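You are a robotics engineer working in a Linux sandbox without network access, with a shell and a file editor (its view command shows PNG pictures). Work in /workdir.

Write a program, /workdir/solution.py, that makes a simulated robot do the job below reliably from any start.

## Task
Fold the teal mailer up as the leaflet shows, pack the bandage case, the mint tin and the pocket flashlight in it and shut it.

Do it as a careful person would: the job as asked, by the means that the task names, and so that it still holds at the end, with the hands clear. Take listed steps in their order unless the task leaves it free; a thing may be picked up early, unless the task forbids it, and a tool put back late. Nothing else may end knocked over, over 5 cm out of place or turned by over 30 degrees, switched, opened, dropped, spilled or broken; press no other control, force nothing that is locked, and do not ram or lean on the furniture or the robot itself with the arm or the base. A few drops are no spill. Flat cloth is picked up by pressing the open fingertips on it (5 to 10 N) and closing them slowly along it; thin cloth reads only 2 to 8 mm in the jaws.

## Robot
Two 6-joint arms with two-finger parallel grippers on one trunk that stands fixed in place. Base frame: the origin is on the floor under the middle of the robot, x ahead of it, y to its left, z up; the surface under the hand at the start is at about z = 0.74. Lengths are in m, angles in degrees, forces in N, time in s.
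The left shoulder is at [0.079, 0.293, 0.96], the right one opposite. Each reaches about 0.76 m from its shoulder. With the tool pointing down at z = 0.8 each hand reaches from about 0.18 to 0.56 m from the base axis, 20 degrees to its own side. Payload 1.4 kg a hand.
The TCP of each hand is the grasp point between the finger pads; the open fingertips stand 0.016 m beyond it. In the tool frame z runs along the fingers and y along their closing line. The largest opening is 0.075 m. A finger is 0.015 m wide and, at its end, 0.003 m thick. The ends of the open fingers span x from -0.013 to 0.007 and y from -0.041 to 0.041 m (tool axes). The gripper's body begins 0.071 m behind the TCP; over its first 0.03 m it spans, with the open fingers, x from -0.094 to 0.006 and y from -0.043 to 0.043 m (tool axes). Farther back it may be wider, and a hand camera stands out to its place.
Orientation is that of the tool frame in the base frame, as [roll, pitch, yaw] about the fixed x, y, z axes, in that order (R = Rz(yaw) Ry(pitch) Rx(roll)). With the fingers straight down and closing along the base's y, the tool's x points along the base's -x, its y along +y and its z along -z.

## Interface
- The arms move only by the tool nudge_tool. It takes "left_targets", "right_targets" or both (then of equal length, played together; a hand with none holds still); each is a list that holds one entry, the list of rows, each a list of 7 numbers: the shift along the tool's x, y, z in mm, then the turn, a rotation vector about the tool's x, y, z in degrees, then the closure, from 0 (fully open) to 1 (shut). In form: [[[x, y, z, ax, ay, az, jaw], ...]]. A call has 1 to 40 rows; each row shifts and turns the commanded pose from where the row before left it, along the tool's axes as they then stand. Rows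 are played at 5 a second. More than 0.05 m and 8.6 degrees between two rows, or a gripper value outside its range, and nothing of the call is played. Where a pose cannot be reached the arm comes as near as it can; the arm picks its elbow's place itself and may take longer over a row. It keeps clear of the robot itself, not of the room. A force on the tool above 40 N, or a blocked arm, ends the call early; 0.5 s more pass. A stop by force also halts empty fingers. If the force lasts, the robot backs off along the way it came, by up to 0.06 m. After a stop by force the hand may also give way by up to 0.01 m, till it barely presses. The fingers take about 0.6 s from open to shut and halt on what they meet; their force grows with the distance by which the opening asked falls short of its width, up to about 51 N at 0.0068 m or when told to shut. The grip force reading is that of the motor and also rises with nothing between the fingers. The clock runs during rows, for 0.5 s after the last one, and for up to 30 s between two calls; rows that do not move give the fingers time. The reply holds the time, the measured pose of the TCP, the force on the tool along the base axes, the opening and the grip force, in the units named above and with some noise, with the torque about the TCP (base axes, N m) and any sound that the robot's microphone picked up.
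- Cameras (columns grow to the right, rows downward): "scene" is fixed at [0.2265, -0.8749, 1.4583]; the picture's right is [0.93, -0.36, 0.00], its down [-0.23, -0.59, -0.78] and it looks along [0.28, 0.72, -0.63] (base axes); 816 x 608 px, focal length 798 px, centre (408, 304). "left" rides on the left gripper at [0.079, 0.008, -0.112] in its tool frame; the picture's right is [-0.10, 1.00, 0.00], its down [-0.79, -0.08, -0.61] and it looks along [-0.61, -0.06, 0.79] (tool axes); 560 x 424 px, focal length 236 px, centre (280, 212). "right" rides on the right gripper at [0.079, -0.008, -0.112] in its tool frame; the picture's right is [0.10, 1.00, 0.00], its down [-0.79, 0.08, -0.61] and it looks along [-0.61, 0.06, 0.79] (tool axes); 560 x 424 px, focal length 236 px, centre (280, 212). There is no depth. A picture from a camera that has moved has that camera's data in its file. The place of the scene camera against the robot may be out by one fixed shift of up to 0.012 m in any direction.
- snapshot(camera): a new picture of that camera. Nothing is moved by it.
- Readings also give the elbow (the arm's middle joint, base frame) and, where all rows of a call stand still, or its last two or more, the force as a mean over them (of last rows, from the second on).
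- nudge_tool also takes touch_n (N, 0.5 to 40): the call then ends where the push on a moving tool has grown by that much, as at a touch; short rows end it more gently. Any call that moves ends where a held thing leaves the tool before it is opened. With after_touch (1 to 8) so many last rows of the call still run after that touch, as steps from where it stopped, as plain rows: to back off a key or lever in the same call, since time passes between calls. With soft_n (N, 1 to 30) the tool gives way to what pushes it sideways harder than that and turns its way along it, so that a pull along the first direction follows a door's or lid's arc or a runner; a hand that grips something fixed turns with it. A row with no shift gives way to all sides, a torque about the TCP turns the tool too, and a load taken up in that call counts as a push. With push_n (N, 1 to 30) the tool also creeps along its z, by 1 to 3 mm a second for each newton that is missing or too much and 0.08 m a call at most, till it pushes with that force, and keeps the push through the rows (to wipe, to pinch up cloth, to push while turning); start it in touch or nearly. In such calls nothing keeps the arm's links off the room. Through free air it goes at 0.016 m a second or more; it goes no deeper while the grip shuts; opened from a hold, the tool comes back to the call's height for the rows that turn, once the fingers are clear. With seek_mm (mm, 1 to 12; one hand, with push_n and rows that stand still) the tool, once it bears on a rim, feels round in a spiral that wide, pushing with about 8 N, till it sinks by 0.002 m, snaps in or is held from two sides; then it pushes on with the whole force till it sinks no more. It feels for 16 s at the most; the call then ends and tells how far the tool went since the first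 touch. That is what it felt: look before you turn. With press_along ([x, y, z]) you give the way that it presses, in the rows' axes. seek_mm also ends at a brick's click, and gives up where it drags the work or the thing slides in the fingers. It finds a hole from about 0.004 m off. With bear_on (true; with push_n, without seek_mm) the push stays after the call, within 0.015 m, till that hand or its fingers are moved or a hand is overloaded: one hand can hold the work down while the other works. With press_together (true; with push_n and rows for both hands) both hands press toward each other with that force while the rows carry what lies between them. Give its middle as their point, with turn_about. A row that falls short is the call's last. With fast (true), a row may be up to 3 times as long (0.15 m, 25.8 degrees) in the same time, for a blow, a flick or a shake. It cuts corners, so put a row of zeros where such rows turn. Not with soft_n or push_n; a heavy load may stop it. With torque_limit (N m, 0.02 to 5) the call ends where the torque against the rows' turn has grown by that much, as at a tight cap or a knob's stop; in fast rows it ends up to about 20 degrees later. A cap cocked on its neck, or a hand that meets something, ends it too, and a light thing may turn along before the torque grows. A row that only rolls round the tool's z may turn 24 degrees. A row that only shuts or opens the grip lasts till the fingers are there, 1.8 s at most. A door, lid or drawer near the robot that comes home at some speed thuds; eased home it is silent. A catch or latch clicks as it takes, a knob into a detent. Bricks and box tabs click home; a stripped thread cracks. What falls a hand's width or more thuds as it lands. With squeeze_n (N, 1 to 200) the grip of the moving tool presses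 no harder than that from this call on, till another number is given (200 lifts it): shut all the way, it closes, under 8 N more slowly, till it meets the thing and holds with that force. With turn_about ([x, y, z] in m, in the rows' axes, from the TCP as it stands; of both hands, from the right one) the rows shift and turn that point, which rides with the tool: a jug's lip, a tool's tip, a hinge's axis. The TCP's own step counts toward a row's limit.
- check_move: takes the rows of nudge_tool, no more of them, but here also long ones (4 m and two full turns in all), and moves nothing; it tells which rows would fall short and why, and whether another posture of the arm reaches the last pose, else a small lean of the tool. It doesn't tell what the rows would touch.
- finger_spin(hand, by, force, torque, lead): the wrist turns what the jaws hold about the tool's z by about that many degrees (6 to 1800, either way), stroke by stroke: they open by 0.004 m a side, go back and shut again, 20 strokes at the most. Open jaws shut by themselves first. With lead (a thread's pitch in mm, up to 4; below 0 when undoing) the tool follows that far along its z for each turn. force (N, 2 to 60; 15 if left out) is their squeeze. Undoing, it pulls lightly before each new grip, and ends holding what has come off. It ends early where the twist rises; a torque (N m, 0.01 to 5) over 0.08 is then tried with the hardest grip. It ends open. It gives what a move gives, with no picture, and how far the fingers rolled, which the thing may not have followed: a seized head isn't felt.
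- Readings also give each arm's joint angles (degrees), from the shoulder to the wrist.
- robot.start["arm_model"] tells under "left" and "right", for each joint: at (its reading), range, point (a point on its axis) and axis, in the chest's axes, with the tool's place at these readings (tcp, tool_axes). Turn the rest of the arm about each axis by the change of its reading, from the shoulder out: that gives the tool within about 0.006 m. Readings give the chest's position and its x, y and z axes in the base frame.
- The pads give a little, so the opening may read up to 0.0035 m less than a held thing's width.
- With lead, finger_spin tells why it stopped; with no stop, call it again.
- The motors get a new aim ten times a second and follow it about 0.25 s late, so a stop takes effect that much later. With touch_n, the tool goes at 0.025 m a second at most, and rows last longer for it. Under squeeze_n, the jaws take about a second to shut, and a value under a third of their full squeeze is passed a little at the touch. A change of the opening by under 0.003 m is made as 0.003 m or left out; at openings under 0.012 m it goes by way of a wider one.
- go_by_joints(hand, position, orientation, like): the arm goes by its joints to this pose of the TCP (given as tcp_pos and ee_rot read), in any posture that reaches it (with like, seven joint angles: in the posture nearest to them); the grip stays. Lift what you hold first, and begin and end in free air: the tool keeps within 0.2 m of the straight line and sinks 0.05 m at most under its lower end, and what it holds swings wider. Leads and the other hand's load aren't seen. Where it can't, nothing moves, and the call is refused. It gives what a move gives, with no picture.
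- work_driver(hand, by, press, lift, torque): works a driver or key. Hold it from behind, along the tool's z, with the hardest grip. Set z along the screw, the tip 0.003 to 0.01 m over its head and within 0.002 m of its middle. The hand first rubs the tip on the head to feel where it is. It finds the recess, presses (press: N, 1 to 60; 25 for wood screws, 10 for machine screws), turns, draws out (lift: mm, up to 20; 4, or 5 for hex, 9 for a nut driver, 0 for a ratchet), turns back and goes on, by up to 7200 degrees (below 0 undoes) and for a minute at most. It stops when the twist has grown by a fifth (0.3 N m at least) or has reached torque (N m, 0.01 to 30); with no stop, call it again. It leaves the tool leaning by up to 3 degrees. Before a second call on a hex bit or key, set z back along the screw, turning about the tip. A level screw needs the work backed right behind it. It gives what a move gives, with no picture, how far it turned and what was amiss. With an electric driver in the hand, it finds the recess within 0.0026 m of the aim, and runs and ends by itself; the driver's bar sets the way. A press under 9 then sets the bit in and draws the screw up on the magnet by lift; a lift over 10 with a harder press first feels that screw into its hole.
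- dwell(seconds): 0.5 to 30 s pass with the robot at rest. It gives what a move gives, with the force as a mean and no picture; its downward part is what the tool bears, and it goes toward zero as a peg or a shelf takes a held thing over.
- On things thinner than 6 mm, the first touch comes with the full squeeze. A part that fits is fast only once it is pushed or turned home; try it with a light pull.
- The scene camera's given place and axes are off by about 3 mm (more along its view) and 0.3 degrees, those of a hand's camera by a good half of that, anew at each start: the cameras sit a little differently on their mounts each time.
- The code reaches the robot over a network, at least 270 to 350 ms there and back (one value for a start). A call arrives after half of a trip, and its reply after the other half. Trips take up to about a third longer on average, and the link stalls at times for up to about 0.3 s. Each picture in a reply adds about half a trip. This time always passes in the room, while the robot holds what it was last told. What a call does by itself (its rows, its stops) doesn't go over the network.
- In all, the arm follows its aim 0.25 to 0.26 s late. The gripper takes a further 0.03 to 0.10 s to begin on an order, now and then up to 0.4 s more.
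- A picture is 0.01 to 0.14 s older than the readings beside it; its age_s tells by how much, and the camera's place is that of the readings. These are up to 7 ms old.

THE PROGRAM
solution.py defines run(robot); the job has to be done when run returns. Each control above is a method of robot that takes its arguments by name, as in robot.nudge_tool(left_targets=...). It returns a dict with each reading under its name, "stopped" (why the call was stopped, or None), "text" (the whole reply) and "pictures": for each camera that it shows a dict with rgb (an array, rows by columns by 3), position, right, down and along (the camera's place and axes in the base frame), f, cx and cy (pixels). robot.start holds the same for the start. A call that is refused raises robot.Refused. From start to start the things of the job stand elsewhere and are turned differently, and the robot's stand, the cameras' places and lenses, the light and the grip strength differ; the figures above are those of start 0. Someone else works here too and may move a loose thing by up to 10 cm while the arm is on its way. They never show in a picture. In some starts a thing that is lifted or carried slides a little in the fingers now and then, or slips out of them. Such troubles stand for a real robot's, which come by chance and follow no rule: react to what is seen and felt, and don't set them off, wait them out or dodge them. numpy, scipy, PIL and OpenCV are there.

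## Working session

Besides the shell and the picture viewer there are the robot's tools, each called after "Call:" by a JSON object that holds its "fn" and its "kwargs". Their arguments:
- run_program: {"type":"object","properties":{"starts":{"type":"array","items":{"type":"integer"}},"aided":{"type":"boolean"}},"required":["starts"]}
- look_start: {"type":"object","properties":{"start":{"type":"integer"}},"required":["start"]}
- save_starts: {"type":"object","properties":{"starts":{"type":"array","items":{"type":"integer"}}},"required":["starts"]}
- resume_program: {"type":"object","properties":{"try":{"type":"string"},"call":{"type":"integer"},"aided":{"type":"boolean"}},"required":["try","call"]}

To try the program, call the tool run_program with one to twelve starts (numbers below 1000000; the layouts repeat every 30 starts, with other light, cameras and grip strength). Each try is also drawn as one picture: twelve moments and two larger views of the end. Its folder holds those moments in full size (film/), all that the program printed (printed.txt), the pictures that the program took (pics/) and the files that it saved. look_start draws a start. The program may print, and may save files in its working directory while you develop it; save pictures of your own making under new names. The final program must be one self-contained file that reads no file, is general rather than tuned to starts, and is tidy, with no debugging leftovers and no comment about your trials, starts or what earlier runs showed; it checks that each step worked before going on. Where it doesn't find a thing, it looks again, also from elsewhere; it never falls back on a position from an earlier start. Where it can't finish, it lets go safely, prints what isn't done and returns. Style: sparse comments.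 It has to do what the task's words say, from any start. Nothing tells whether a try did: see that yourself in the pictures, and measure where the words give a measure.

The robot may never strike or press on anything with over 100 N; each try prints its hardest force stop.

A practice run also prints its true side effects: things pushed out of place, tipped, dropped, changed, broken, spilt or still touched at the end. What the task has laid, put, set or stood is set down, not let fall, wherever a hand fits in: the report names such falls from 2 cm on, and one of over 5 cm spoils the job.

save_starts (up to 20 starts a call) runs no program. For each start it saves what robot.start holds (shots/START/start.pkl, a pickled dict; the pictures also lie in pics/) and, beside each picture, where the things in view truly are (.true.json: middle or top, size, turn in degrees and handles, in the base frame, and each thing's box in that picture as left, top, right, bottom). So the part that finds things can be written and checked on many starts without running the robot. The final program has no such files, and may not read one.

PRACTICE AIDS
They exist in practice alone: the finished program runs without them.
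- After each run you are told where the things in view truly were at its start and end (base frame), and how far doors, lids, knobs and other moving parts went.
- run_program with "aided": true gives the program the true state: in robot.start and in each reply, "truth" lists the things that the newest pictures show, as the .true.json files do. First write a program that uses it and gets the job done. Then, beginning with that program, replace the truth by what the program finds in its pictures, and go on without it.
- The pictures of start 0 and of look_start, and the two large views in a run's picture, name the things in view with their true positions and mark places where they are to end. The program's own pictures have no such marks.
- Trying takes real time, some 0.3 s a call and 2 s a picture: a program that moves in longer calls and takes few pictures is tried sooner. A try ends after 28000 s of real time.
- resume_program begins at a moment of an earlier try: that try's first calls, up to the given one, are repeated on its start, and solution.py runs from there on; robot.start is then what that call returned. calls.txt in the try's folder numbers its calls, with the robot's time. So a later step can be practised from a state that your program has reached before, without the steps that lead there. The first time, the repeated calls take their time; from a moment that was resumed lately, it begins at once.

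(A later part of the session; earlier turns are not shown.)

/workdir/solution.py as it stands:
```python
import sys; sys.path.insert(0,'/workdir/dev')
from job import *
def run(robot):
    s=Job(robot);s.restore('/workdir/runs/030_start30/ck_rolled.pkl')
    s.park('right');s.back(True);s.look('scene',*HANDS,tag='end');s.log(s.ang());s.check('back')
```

```bash
cd /workdir; ls; wc -l dev/*.py solution.py tmp/*.py
```

```text
dev
pics
runs
shots
solution.py
start0
tmp
  172 dev/core.py
  140 dev/job.py
  117 dev/lib0.py
  124 dev/vis.py
    5 solution.py
   20 tmp/cal1.py
   25 tmp/cal2.py
   58 tmp/geo.py
   17 tmp/gv.py
   17 tmp/gv2.py
    8 tmp/mont.py
   11 tmp/off.py
   11 tmp/reach.py
    7 tmp/rec.py
   26 tmp/rect.py
   18 tmp/sheet.py
   18 tmp/stiff.py
   12 tmp/stiff2.py
   15 tmp/t1.py
  821 total
```

```bash
cd /workdir; cat dev/lib0.py dev/core.py
```

```text
import numpy as np, pickle, json
from scipy.spatial.transform import Rotation as Rot
def rv(v): return Rot.from_rotvec(np.radians(v)).as_matrix()
def logR(R): return np.degrees(Rot.from_matrix(R).as_rotvec())
def Rx(a): return rv([a,0,0])
def Ry(a): return rv([0,a,0])
def Rz(a): return rv([0,0,a])
def V(*a): return np.array(a,float)
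DOWN=np.diag([-1.,1,-1])
def frame(z,y):
    z=z/np.linalg.norm(z); y=y-z*(y@z); y=y/np.linalg.norm(y); return np.stack([np.cross(y,z),y,z],1)
def tip(p,R,j=1,side=0): return (p-R@V(0,side*(1-j)*37.5,16),R,j)
class Kin:
    def __init__(s,m,chest=V(0,0,960)):
        k=[0,1,3,4,5,6]
        s.at=np.array(m['at'])[k]; s.ax=np.array(m['axis'])[k]; s.ax/=np.linalg.norm(s.ax,axis=1)[:,None]
        s.pt=np.array(m['point'])[k]*1000+chest; s.lim=np.array(m['range'])[k]
        s.p0=np.array(m['tcp'])*1000+chest
        s.R0=Rot.from_matrix(np.array(m['tool_axes']).T).as_matrix()
    def fk(s,q,full=False):
        R=np.eye(3);t=np.zeros(3);A=[];P=[]
        for a,p,d in zip(s.ax,s.pt,np.radians(q-s.at)):
            A.append(R@a);P.append(R@p+t)
            K=np.array([[0,-a[2],a[1]],[a[2],0,-a[0]],[-a[1],a[0],0]])
            Q=np.eye(3)+np.sin(d)*K+(1-np.cos(d))*K@K
            t=t+R@(p-Q@p);R=R@Q
        p=R@s.p0+t
        if full: return p,R@s.R0,np.array(A),np.array(P)
        return p,R@s.R0
    def jac(s,q):
        p,R,A,P=s.fk(q,True)
        return p,R,np.vstack([np.cross(A,p-P).T*np.pi/180,A.T])
    def ik(s,p,R,q=None,n=40,clip=True):
        q=(s.at if q is None else q).copy()
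        W=np.array([1,1,1,3,3,3.])
        for i in range(n):
            pp,RR,J=s.jac(q)
            e=np.r_[p-pp,logR(R@RR.T)]*W
            if np.abs(e).max()<.02: break
            J=J*W[:,None]
            d=np.linalg.solve(J.T@J+.02*np.eye(6),J.T@e)
            q=q+d*min(1,20/np.abs(d).max())
            if clip: q=np.clip(q,s.lim[:,0],s.lim[:,1])
        return q,np.linalg.norm(e)
class Bot:
    def __init__(s,robot,state=None):
        s.r=robot; s.last=robot.start; s.f=open('log.txt','a'); s.rec=[]
        s.model=robot.start.get('arm_model') or pickle.load(open('/workdir/shots/0/start.pkl','rb'))['arm_model']
        s.kin={h:Kin(s.model[h]) for h in('left','right')}
        s.cmd={h:[*s.pose(h),1-s.last[h+'_opening']/.075] for h in('left','right')}
        s.T={}; s.take(robot.start)
    def log(s,*a):
        print(*[np.round(x,1).tolist() if isinstance(x,np.ndarray) else round(float(x),2) if isinstance(x,float) else x for x in a],file=s.f,flush=True)
    def take(s,r):
        if 'left_tcp_pos' in r: s.last=r
        for k,v in r.items():
            if k not in('stopped','text','time_s','truth','pictures','arm_model','taken') and not k.startswith(('left_','right_','chest')) and 'joints allow' not in k: s.log('EXTRA',k,str(v)[:250])
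        s.fresh={t['name'].replace('teal mailer ',''):t for t in r.get('truth') or []}
        s.T.update(s.fresh)
        return r
    def pose(s,h): return np.array(s.last[h+'_tcp_pos'])*1000,Rot.from_euler('xyz',s.last[h+'_ee_rot'],degrees=True).as_matrix()
    def q(s,h): return np.array(s.last[h+'_joint angles'])[[0,1,3,4,5,6]]
    def force(s,h): return np.array(s.last.get(h+'_mean force',s.last[h+'_contact_force']))
    def move(s,left=None,right=None,step=25,ang=8,hold=0,**kw):
        """left/right: list of (p,R,jaw) waypoints (None keeps)"""
        P={h:w for h,w in(('left',left),('right',right)) if w}
        n=max(len(w) for w in P.values())
        cur={h:list(s.cmd[h]) for h in P}; rows={h:[] for h in P}; tr={h:[] for h in P}
        for i in range(n):
            tg={}
            for h,w in P.items():
                t=list(w[min(i,len(w)-1)])+[None]*3
                tg[h]=[cur[h][k] if t[k] is None else t[k] for k in range(3)]
            m=max(max(1,int(np.ceil(max(np.linalg.norm(tg[h][0]-cur[h][0])/step,np.linalg.norm(logR(cur[h][1].T@tg[h][1]))/ang)-1e-6))) for h in P)
            for h in P:
                p0,R0,j0=cur[h];p1,R1,j1=tg[h];w=logR(R0.T@R1);pp,RR=p0,R0
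                for k in range(1,m+1):
                    p=p0+(p1-p0)*k/m;R=R0@rv(w*k/m)
                    j=float(np.clip(j0+(j1-j0)*k/m,0,1))
                    rows[h].append([*map(float,RR.T@(p-pp)),*map(float,w/m),j]);pp,RR=p,R
                    tr[h].append([p,R,j])
                cur[h]=tg[h]
        for h in P:
            rows[h]+=[[0.]*6+[rows[h][-1][6]]]*hold; tr[h]+=[tr[h][-1]]*hold
        N=len(next(iter(rows.values())))
        for a in range(0,N,40):
            r=s.take(s.r.nudge_tool(**{h+'_targets':[rows[h][a:a+40]] for h in P},**kw))
            if r['stopped']:
                s.log('STOP',r['stopped'][:200])
                for h in P:
                    p,R=s.pose(h)
                    pts=[s.cmd[h]]+tr[h][a:a+40];best=None
                    for u,v in zip(pts,pts[1:]):
                        d=v[0]-u[0];t=np.clip((p-u[0])@d/max(d@d,1e-9),0,1);c=u[0]+t*d
                        e=np.linalg.norm(c-p)
                        if best is None or e<best[0]: best=(e,[c,u[1]@rv(logR(u[1].T@v[1])*t),v[2]])
                    s.cmd[h]=best[1]
                break
            for h in P: s.cmd[h]=list(tr[h][min(a+40,N)-1])
            short=[h for h in P if any(k.startswith(h+' hand out of reach') for k in r)]
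            for h in short: s.cmd[h][:2]=s.pose(h)
            if short: break
        s.rec.append({h:(s.cmd[h],s.pose(h),s.q(h),s.force(h)) for h in P})
        return r
    def settle(s,h,p,R=None,tol=1.2,n=4):
        for i in range(n):
            pp,RR=s.pose(h);e=p-pp
            if np.linalg.norm(e)<tol: break
            s.move(**{h:[(s.cmd[h][0]+e,None if R is None else rv(logR(R@RR.T)*.7)@s.cmd[h][1])]})
    def snap(s,c): return s.take(s.r.snapshot(camera=c))['pictures'][c]
    def box(s):
        m=s.T['teal mailer']; return np.array(m['centre'])*1000*V(1,1,0)+V(0,0,740),Rz(m['yaw'])
    def ang(s):
        ab=lambda n:''.join(w[0] for w in n.split()).upper()
        m=s.T['teal mailer']
        return f"box{m['centre']} y{m['yaw']} t{m['tilt']} "+' '.join(f"{ab(n)}={t['now']:.0f}" for n,t in sorted(s.fresh.items()) if 'now' in t and abs(t['now'])>.5)
    def save(s): pickle.dump(s.rec,open('rec.pkl','wb'))
import re, pickle
import numpy as np, cv2
from scipy.ndimage import map_coordinates
from scipy.spatial.transform import Rotation as Rot
from lib0 import rv,logR,Rx,Ry,Rz,V,Kin
from vis import MODEL,T,Cam,project,outline,search,place,frames,draw,truebox
HANDS=('left','right');SIDE={'left':-1,'right':1};OTHER={'left':'right','right':'left'}
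TABLE=740.
STIFF=np.radians([80,80,80,10,10,10.])*1000
FRICTION=V(.28,.65,.55,.35,.42,.38)
UP=V(0,0,1)
def unit(v): return np.asarray(v,float)/np.linalg.norm(v)
def sind(a): return np.sin(np.radians(a))
def cosd(a): return np.cos(np.radians(a))
HINGES=[k for k in MODEL if k!='base']
IX={'left':slice(0,6),'right':slice(6,12),'box':slice(12,15),'scene':slice(15,21),'mleft':slice(21,24),'mright':slice(24,27)}
IX.update({k:27+i for i,k in enumerate(HINGES)})
NX=27+len(HINGES)
class Goal:
    """true pose of the TCP, jaw closure, force put on the work, and the tool point that puts it"""
    def __init__(s,p,R,jaw,F=(0,0,0),pt=(0,0,16)): s.p=np.array(p,float);s.R=R;s.jaw=jaw;s.F=np.array(F,float);s.pt=np.array(pt,float)
    def tip(s): return s.p+s.R@s.pt
    def to(s,o,u):
        R=s.R@rv(logR(s.R.T@o.R)*u);pt=s.pt+(o.pt-s.pt)*u
        return Goal(s.tip()+(o.tip()-s.tip())*u-R@pt,R,s.jaw+(o.jaw-s.jaw)*u,s.F+(o.F-s.F)*u,pt)
    def but(s,d=(0,0,0),jaw=None,F=None): return Goal(s.p+d,s.R,s.jaw if jaw is None else jaw,s.F if F is None else F,s.pt)
class Arm: pass
class Short(Exception): pass
class Bot:
    def __init__(s,robot):
        s.r=robot;s.last=robot.start;s.calls=0;s.f=open('log.txt','a');s.T={};s.fresh={};s.npic=0
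        s.take(robot.start);s.calls=0
        if 'arm_model' not in robot.start: return
        s.x=np.zeros(NX);sig=np.full(NX,.5)
        for h in HANDS: sig[IX[h]]=(1,1.5,2,2.5,1.5,2);sig[IX['m'+h]]=1.5
        sig[IX['box']]=(20,20,8);sig[IX['scene']]=(8,8,8,.3,.3,.3)
        s.P=np.diag(sig**2);s.arm={}
        for h in HANDS:
            a=s.arm[h]=Arm();a.kin=Kin(robot.start['arm_model'][h]);s.resync(h,1-s.last[h+'_opening']/.075)
    def log(s,*a): print(*[np.round(x,1).tolist() if isinstance(x,np.ndarray) else round(float(x),2) if isinstance(x,float) else x for x in a],file=s.f,flush=True)
    def take(s,r):
        s.calls+=1
        if 'left_tcp_pos' in r: s.last=r
        for k,v in r.items():
            if 'left_tcp_pos' in r and k not in('stopped','text','time_s','truth','pictures','arm_model','taken','stops so far') and not k.startswith(('left_','right_','chest')) and 'joints allow' not in k: s.log('EXTRA',k,str(v)[:200])
        s.fresh={t['name'].replace('teal mailer ',''):t for t in r.get('truth') or []};s.T.update(s.fresh)
        return r
    def reading(s,h): return np.array(s.last[h+'_tcp_pos'])*1000,Rot.from_euler('xyz',s.last[h+'_ee_rot'],degrees=True).as_matrix()
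    def q(s,h): return s.arm[h].kin.ik(*s.reading(h),np.array(s.last[h+'_joint angles'])[[0,1,3,4,5,6]],clip=False)[0]
    def true(s,h): return s.arm[h].kin.fk(s.q(h)+s.x[IX[h]])
    def force(s,h): return np.array(s.last.get(h+'_mean force',s.last[h+'_contact_force']))
    def opening(s,h): return s.last[h+'_opening']*1000
    def box(s,x=None):
        b=(s.x if x is None else x)[IX['box']];return V(b[0],b[1],TABLE),Rz(b[2])
    def angles(s,x=None): return {k:(s.x if x is None else x)[IX[k]] for k in HINGES}
    def resync(s,h,jaw):
        a=s.arm[h];a.cmd=s.reading(h);a.q=s.q(h);a.fr=np.zeros(6);a.trim=np.zeros(6);a.goal=Goal(*s.true(h),jaw)
    def doubt(s,k,sig,val=None):
        i=np.atleast_1d(np.arange(NX)[IX[k]])
        if val is not None: s.x[i]=val;s.P[i,:]=0;s.P[:,i]=0
        s.P[i,i]+=np.asarray(sig,float)**2
    def tipat(s,h):
        o,B=s.box();p,R=s.true(h);return B.T@(p+R@s.arm[h].goal.pt-o)
    def at(s,h,point,along=(0,0,-1),plate=(0,1,0),jaw=1,finger=None,F=(0,0,0),side=None,depth=16):
        """goal in the box's frame, given for the right side and mirrored for the left"""
        o,B=s.box();M=B*V(SIDE[h] if side is None else side,1,1)
        z=unit(M@along);x=-M@plate;x=unit(x-z*(x@z));R=np.stack([x,np.cross(z,x),z],1)
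        pt=V(0,0 if finger is None else np.sign((M@finger)@R[:,1])*(1-jaw)*37.5,depth)
        return Goal(o+M@point-R@pt,R,jaw,M@F,pt)
    def move(s,ways,step=30,turn=7,hold=0,**kw):
        n=max(map(len,ways.values()));path={h:[] for h in ways};cur={h:s.arm[h].goal for h in ways}
        for i in range(n):
            nxt={h:w[min(i,len(w)-1)] for h,w in ways.items()}
            m=max(max(np.linalg.norm(nxt[h].p-cur[h].p)/step,np.linalg.norm(logR(cur[h].R.T@nxt[h].R))/turn,np.linalg.norm(nxt[h].F-cur[h].F)/4,abs(nxt[h].jaw-cur[h].jaw)*3) for h in ways)
            m=max(1,int(np.ceil(m-1e-6)))
            for h in ways: path[h]+=[cur[h].to(nxt[h],k/m) for k in range(1,m+1)]
            cur=nxt
        plan={}
        for h in ways:
            a=s.arm[h];q,fr,trim=a.q,a.fr,a.trim;plan[h]=[(a.cmd,q,fr,trim,a.goal)]
            for g in path[h]:
                qt,e=a.kin.ik(g.p,g.R,q+s.x[IX[h]],clip=False);qn=qt-s.x[IX[h]]
                fr=np.clip(fr+(qn-q)/.25,-1,1);trim=trim*np.exp(-np.abs(qn-q).max()/15);q=qn
                J=a.kin.jac(qt)[2];tau=J[:3].T@g.F*180/np.pi+J[3:].T@np.cross(g.R@g.pt,g.F)
                qc=q+tau/STIFF+fr*FRICTION+trim
                lim=np.clip(qc,a.kin.lim[:,0]+1,a.kin.lim[:,1]-1)
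                if e>3 or np.abs(lim-qc).max()>.01: s.log('LIMIT',h,e,qc,g.tip())
                plan[h].append((a.kin.fk(lim),q,fr,trim,g))
        rows={h:[] for h in ways};state={h:[] for h in ways}
        for i in range(1,len(plan[h])):
            m=max(max(np.linalg.norm(P[i][0][0]-P[i-1][0][0])/48,np.linalg.norm(logR(P[i-1][0][1].T@P[i][0][1]))/8.4) for P in plan.values());m=max(1,int(np.ceil(m)))
            for h,P in plan.items():
                (p0,R0),(p1,R1)=P[i-1][0],P[i][0];w=logR(R0.T@R1)/m;R=R0
                for k in range(1,m+1):
                    rows[h].append([*map(float,R.T@(p1-p0)/m),*map(float,w),float(np.clip(P[i][4].jaw,0,1))]);R=R@rv(w)
                    state[h].append(((p0+(p1-p0)*k/m,R),)+P[i][1:])
        for h in ways: rows[h]+=[[0.]*6+rows[h][-1][6:]]*hold;state[h]+=state[h][-1:]*hold
        for i in range(0,len(rows[h]),40):
            r=s.take(s.r.nudge_tool(**{h+'_targets':[rows[h][i:i+40]] for h in ways},**kw))
            short={h:int(re.search(r'row (\d+)',str(v)).group(1)) for h in ways for k,v in r.items() if k.startswith(h+' hand out of reach')}
            last=i+min(short.values(),default=len(rows[h][i:i+40]))-1
            for h in ways:
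                a=s.arm[h];q0=a.q;a.cmd,a.q,a.fr,a.trim,a.goal=state[h][last]
                if r['stopped'] or h in short: s.resync(h,a.goal.jaw)
                s.doubt(h,.05+.25*np.minimum(np.abs(a.q-q0)/10,1))
            if r['stopped'] or short: s.log('STOP',r['stopped']);return False
        return True
    def settle(s,*hands,tol=1.,n=2):
        for i in range(n):
            todo={}
            for h in hands:
                a=s.arm[h];p,R=s.true(h);g=a.goal
                if np.linalg.norm(p+R@g.pt-g.tip())>tol:
                    a.trim=a.trim+np.clip(a.q-s.q(h),-.8,.8);todo[h]=[g]
            if not todo: break
            s.move(todo)
    def view(s,name):
        pic=s.take(s.r.snapshot(camera=name))['pictures'][name];return s.camera(name,pic)
    def camera(s,name,pic):
        c=Cam(pic);c.name=name
        if name in HANDS:
            c.q=s.q(name);p,R=s.arm[name].kin.fk(c.q);c.p=R.T@(c.p-p);c.R=R.T@c.R
        return c
    def campose(s,c,x=None):
        x=s.x if x is None else x
        if c.name=='scene': e=x[IX['scene']];return rv(e[3:])@c.R,c.p+e[:3]
        p,R=s.arm[c.name].kin.fk(c.q+x[IX[c.name]]);return R@c.R,p+R@(c.p+x[IX['m'+c.name]])
    def inbox(s,c,x=None):
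        R,p=s.campose(c,x);o,B=s.box(x);return B.T@R,B.T@(p-o)
    def look(s,*names,radii=(16,10,6,4,3,3),tag=None):
        cams=[s.view(n) if isinstance(n,str) else n for n in names];x=s.x.copy();H0=np.linalg.inv(s.P)
        for r in radii:
            E=[];Js=[];stat=[]
            for c in cams:
                K,X,U,N,_=outline(c,*s.inbox(c,x),s.angles(x))
                if not len(U): continue
                d,g=search(c,U,N,r);K,X,U,N=K[g],X[g],(U+d[:,None]*N)[g],N[g];stat.append((int(g.sum()),len(g)))
                def res(x): return ((project(c,*s.inbox(c,x),place(K,X,s.angles(x)))[0]-U)*N).sum(1)
                e=res(x);J=np.zeros((len(e),NX))
                for k in ['box',c.name]+['m'+c.name]*(c.name in HANDS)+HINGES:
                    for i in np.atleast_1d(np.arange(NX)[IX[k]]): y=x.copy();y[i]+=.02;J[:,i]=(res(y)-e)/.02
                E.append(e);Js.append(J)
            e=np.concatenate(E);J=np.vstack(Js);dx=np.zeros(NX)
            for sc in (r/2,r/4,r/5):
                w=1/(1+((e+J@dx)/sc)**2)**2/max(1.2,r/2.5)**2
                H=J.T@(J*w[:,None])+H0;dx=-np.linalg.solve(H,J.T@(w*e)+H0@(x-s.x))
            x+=dx
        s.x=x;s.P=np.linalg.inv(H)
        if tag:
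            s.npic+=1;cv2.imwrite(f'v{s.calls:03d}_{tag}.png',np.hstack([cv2.resize(draw(c,*s.inbox(c),s.angles(),1),None,fx=424/c.h,fy=424/c.h) for c in cams])[...,::-1])
            s.log('look',tag,stat,'med',float(np.median(abs(e+J@dx))),'box',s.x[IX['box']],' '.join(f'{k}={v:.0f}' for k,v in s.angles().items() if abs(v)>1.5))
        return cams
    def ang(s):
        ab=lambda n:''.join(w[0] for w in n.split()).upper()
        m=s.T.get('teal mailer')
        return f"| T{m['centre']} y{m['yaw']} t{m['tilt']} "+' '.join(f"{ab(n)}={t['now']:.0f}" for n,t in sorted(s.fresh.items()) if 'now' in t and abs(t['now'])>.5) if m else ''
    def check(s,name):
        d={k:v for k,v in s.__dict__.items() if k not in('r','f','last')}
        pickle.dump(d,open(f'ck_{name}.pkl','wb'));s.log('CHECKPOINT',name,s.calls)
    def restore(s,path): s.__dict__.update(pickle.load(open(path,'rb')))
    def command(s,h,g):
        a=s.arm[h];qt,e=a.kin.ik(g.p,g.R,a.q+s.x[IX[h]],clip=False)
        J=a.kin.jac(qt)[2];tau=J[:3].T@g.F*180/np.pi+J[3:].T@np.cross(g.R@g.pt,g.F)
        return a.kin.fk(qt-s.x[IX[h]]+tau/STIFF)
    def probe(s,ways):
        kw={}
        for h,w in ways.items():
            p0,R0=s.arm[h].cmd;rows=[]
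            for g in w:
                p,R=s.command(h,g);rows.append([*map(float,R0.T@(p-p0)),*map(float,logR(R0.T@R)),float(g.jaw)]);p0,R0=p,R
            kw[h+'_targets']=[rows]
        r=s.take(s.r.check_move(**kw));return r['text']
```

```bash
cd /workdir; cat dev/job.py; cat solution.py
```

```text
from core import *
def lean(fwd=0,inward=0):
    """finger direction: tipped away from the robot and toward the box's middle"""
    return unit([-np.tan(np.radians(inward)),np.tan(np.radians(fwd)),-1])
def turned(a): return V(-sind(a),cosd(a),0)
def ray(a): return V(cosd(a),sind(a))
DOWN=np.diag([-1.,1,-1])
class Job(Bot):
    held={}
    def park(s,*hands):
        w={}
        for h in hands:
            g=s.arm[h].goal
            w[h]=[g.but(UP*max(0,TABLE+130-g.p[2]),F=(0,0,0)),Goal(V(330,230*-SIDE[h],920),Rz(20*SIDE[h])@DOWN,0)]
        s.move(w,step=45)
    def drag(s,target):
        for i in range(3):
            b=s.x[IX['box']].copy();d=target-b
            if np.abs(d[:2]).max()<8 and abs(d[2])<3: return
            def P(h,z,F=(0,0,0)): return s.at(h,(140,0,z),lean(0,10),turned(20),F=F)
            s.move({h:[P(h,80),P(h,20)] for h in HANDS},step=45)
            s.move({h:[P(h,T),P(h,T,-5*UP)] for h in HANDS},step=10)
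            w={h:[] for h in HANDS}
            for u in np.linspace(0,1,6):
                s.x[IX['box']]=b+d*u
                for h in HANDS: w[h].append(P(h,T,-5*UP))
            for h in HANDS:
                v=np.gradient([g.tip() for g in w[h]],axis=0)
                w[h]=[g.but(F=g.F+3.3*e/(np.linalg.norm(e)+.5)) for g,e in zip(w[h],v)]
            s.move(w,step=15,turn=4);s.log([s.tipat(h).round(1).tolist() for h in HANDS],[s.force(h).tolist() for h in HANDS])
            s.move({h:[P(h,T),P(h,20),P(h,70)] for h in HANDS},step=20)
            s.doubt('box',(8,8,3));s.look(*HANDS,radii=(30,20,12,8,5,3,3),tag='drag');s.log(s.ang())
    def hold(s,h,x,y,force=18,plate=20,fwd=5,inward=25):
        k=dict(along=lean(fwd,inward),plate=turned(plate))
        s.held={**s.held,h:s.at(h,(x,y,T),F=(0,0,-force),**k)}
        return [s.at(h,(x,y,90),**k),s.at(h,(x,y,T+10),**k),s.at(h,(x,y,T),**k),s.held[h]]
    def release(s,h,up=90):
        g=s.arm[h].goal.but(F=(0,0,0));s.held={k:v for k,v in s.held.items() if k!=h};return [g,g.but(UP*up)]
    def work(s,h,way,brace=.5,**kw):
        """one hand works while the other, pressing the card down, takes up its sideways push"""
        g=OTHER[h];held=s.held[g];hw=[];ww=[]
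        for w in way:
            F=w.F*V(1,1,0);f=np.linalg.norm(F);line=unit((held.tip()-w.tip())*V(1,1,0))
            if F@line>.75*f>0: F=F+.7*(line*f*f/(F@line)-F)
            ww.append(w.but(F=F+w.F*UP));hw.append(held.but(F=held.F*UP-F*brace))
        return s.move({h:ww,g:hw},**kw)
    def flap(s,h,hinge,out,plate,skew):
        """finger poses in the plane square to a crease, and a reading of where the finger is in it"""
        hinge,out=V(*hinge,0),V(*out,0)
        def P(r,z,F=(0,0),t=.22,jaw=0,u=0): return s.at(h,hinge+out*r+UP*z,unit(-UP-out*t+V(*skew)),turned(plate+u),jaw,out,out*F[0]+UP*F[1])
        def where(t=''):
            d=s.tipat(h)*V(SIDE[h],1,1)-hinge;r,a=np.hypot(d@out,d[2]),np.degrees(np.arctan2(d[2],d@out));s.log('  ',t,'r,a',V(r,a),s.ang());return r,a
        return P,where
    def lift(s,h,hinge,out,L,plate,skew=(0,0,0),stiff=1.2,name='',top=65):
        P,where=s.flap(h,hinge,out,plate,skew);push=4.5+1.3*stiff
        def A(a): return P(*(ray(a)*(L-2)-V(0,1)),-ray(a)*push*np.interp(a,(15,50),(1,.45))+ray(a+90)*(stiff+.5)*min(a/12,1))
        s.move({h:[P(L+8,80)]},step=45)
        for attempt in range(4):
            s.move({h:[P(L+6,12)]});s.look(h,tag=name)
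            s.move({h:[P(L+4,4)]});s.settle(h)
            s.work(h,[P(L+3,0),P(L+3,0,(0,-5)),P(L+3,0,(0,-5)),P(L,0,(-push,-5))],step=4,hold=2)
            r,a=where('push')
            if r>L-14:
                s.work(h,[P(L,0,(-push,-2))]+[A(a) for a in (0,2,4,6,9,12,16,21,27,34,42,50,58,66,74,82,90) if a<=top+1],step=50,hold=1);r,a=where('lift')
            ok=r>L-14 and a>top/2
            s.work(h,[s.arm[h].goal.but(F=(0,0,0)),P(L*cosd(a*.45)+10,L*sind(a*.45)+12) if ok else P(L+12,12)]+[P(L*cosd(a*.45)+10,L+70)]*(top>70));s.doubt('box',(1.5,1.5,.7))
            if ok: return True
    def sweep(s,h,hinge,out,L,plate,skew=(0,0,0),stiff=1.2,top=180,swing=0):
        P,where=s.flap(h,hinge,out,plate,skew);r=L-19
        def E(u): return P((L-14)*(1-u),6+(r-6)*u,V(.1*u-1.6,(1-u)*.7*(u>0))*stiff,.45,.45)
        def A(a,f=1): return P(*(ray(a)*r+V(0,(a-90)/90*2*T)),ray(a+90)*f*stiff*(1.1+a/250),.45-.3*(a-90)/90,.45,swing*min(1,(a-90)/45))
        s.move({h:[P(L+10,L*.6,t=.45,jaw=.45),P(L+8,6,t=.45,jaw=.45)]})
        steps=np.linspace(90,top,6)[1:]
        s.work(h,[E(u) for u in (0,.25,.5,.75,1)]+[A(a) for a in steps]+[A(180,1+2.2/stiff)]*(top==180),step=15,hold=2);where('flat')
        s.work(h,[A(a,(a-90)/120) for a in steps[-2::-1]]+[P(*ray(top*.5)*r,t=.45,jaw=.45),P(r*cosd(top*.5)+20,L+25,t=.45,jaw=.45)],step=25);s.doubt('box',(1.5,1.5,.7));where('free')
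    def front(s):
        s.move({'left':s.hold('left',0,37,20,plate=55,inward=36,fwd=-12)})
        k=('right',(35,-61.5),(0,-1),70.5,90,(-.3,0,0),3.5)
        s.lift(*k,name='front');s.sweep(*k,top=145,swing=25);s.doubt('front',6,76)
        s.move({'left':s.release('left')})
    def back_ear(s,h):
        g=OTHER[h];n='bear'+h[0].upper()
        s.move({g:s.hold(g,45,35,15)})
        k=(h,(99.8,92),(1,0),58.2,0,(0,.15,0))
        s.lift(*k,name=n);s.sweep(*k);s.doubt(n,5,92)
        s.move({g:s.release(g)})
    def front_ear(s,h):
        g=OTHER[h];n='fear'+h[0].upper()
        s.move({g:s.hold(g,45,10,12,plate=20,inward=28)})
        def P(b,v=50,jaw=1):
            a=s.x[IX['front']];up,inn=V(0,-cosd(a),sind(a)),V(0,sind(a),cosd(a));e=V(1,0,0)*cosd(b)+inn*sind(b)
            return s.at(h,V(99.8,-61.5,T/2)+up*v+e*37,-up,e if b>10 else V(1,0,0)*cosd(10)+inn*sind(10),jaw)
        s.move({h:[P(0,130,.55),P(0,90,.55)]},step=45);s.look(h,tag=n)
        s.move({h:[P(0,85,.55),P(0,50,.55),P(0)]},hold=2);s.log('  pinched',s.tipat(h),s.opening(h),s.last[h+'_gripper_force'],s.ang())
        s.move({h:[P(b) for b in range(8,177,8)]},turn=8.2,hold=1);s.log('  swept',s.tipat(h),s.opening(h),s.ang())
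        s.move({h:[P(b) for b in range(160,87,-8)]+[P(88,jaw=.7),P(88,110,.7)]},turn=8.2);s.doubt(n,5,90);s.doubt('front',3);s.log('  free',s.ang())
        s.move({g:s.release(g)})
    def roll(s,h):
        g=OTHER[h];n=h[0].upper()
        s.move({g:s.hold(g,10,5,15)})
        k=(h,(177,10),(1,0),74,0,(0,.22,0),1.9)
        s.lift(*k,name='inner'+n);s.sweep(*k);s.doubt('top'+n,30,55);s.doubt('inner'+n,30,35)
        s.lift(h,(103.2,12),(1,0),77,0,(0,.2,0),1.9,name='outer'+n,top=82);s.doubt('outer'+n,8,35)
        s.log('rolled',s.ang())
        s.move({g:s.release(g)})
    def eargrip(s,B,tilt,ear,jaw=1,out=0,F=(0,0,0),at=None):
        v,n,X=V(0,cosd(B),sind(B)),V(0,-sind(B),cosd(B)),V(1,0,0);u=X*cosd(ear)+n*sind(ear);d=u*cosd(tilt-B)-v*sind(tilt-B)
        at=ear if at is None else at
        return s.at('left',V(99.8,61.5,T/2)+v*45+(X*cosd(at)+n*sind(at))*43+d*out,-d,v,jaw,F=F)
    def back(s,debug=False):
        h='left';E=s.eargrip
        for stroke in range(4):
            B=s.x[IX['back']];t0=max(6-B/5,0);top=93 if B>15 else 48
            s.move({h:[E(B,t0+8,78,.55,80,at=90),E(B,t0,78,.55,45,at=90)]},step=40);s.look(h,tag='back');B=s.x[IX['back']];ear=s.x[IX['bearL']]
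            s.move({h:[E(B,t0,78,.55,25,at=ear),E(B,t0,78,.55,at=ear)]});s.settle(h)
            s.move({h:[E(B,t0,78,at=ear)]},hold=1,squeeze_n=11);s.log('pinch',s.tipat(h),s.opening(h),s.ang())
            w=[]
            for b in np.linspace(B,top,12):
                u=np.clip((b-50)/18,0,1);w.append(E(b,min(t0+b-B,54-12*max(b-60,0)/33),80,F=(0,-3.5*u*min(1,(93-b)/15),-3-11*u)))
            for u in ([x] for x in w) if debug else [w]:
                s.move({h:u},hold=1);s.log('  up',s.tipat(h),s.opening(h),s.force(h),s.ang())
            s.doubt('box',(3,3,2))
            if top>90: break
            rest=.58*(top-12)
            s.move({h:[E(b,t0+b-B,e) for b,e in zip(np.linspace(top,rest,4),(80,84,90,98))]+[E(rest,t0+rest-B,98,.55),E(rest,t0+rest-B,92,.55,45)]});s.doubt('back',6,rest);s.doubt('bearL',3,92);s.log('  free',s.ang())
        s.held={**s.held,h:w[-1]};s.doubt('back',3,91);s.doubt('bearL',3,80);s.doubt('box',(8,6,3))
    def close(s,h,debug=False):
        n=h[0].upper()
        def W(a,r,gap,tilt,jaw,f=0,down=0):
            e,t=ray(a),ray(a+90);x,z=V(103.2,T/2)+e*r-t*(gap+T/2)
            return s.at(h,(x,-2,z),(-sind(tilt)*cosd(36),sind(36),-cosd(tilt)*cosd(36)),(0,1,0),jaw,(1,0,0),V(t[0],0,t[1])*f-UP*down)
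        a=s.x[IX['outer'+n]]
        s.move({h:[W(a,140,-30,35,.2)]},step=45);s.look(h,tag='close');a=s.x[IX['outer'+n]]
        s.move({h:[W(a,110,8,45,.2),W(a,56,8,45,.2)]},step=20);s.log('  behind',s.tipat(h),s.ang())
        w=[W(b,56,0,45,.2,2.5) for b in np.linspace(a,90,5)]+[W(90,56,0,25,.2,2.5,1),W(90,52,0,8,.22,1.5,3),W(90,40,0,3,.38,1,3),W(90,30,0,0,.6,0,3),W(90,28,0,0,.8,0,2)]
        for u in ([x] for x in w) if debug else [w]:
            s.work(h,u,step=12,hold=1);s.log('  in',s.tipat(h),s.opening(h),s.ang())
        s.move({h:[W(90,28,-5,0,1)]},hold=3,squeeze_n=35);s.log('  pinch',s.tipat(h),s.opening(h),s.last[h+'_gripper_force'],s.ang(),s.last['text'][-200:])
        s.move({h:[W(90,28,8,0,.65),W(90,110,8,0,.65)]});s.log('  free',s.ang())
        for k in('outer','top','inner'): s.doubt(k+n,2,90)
import sys; sys.path.insert(0,'/workdir/dev')
from job import *
def run(robot):
    s=Job(robot);s.restore('/workdir/runs/030_start30/ck_rolled.pkl')
    s.park('right');s.back(True);s.look('scene',*HANDS,tag='end');s.log(s.ang());s.check('back')
```

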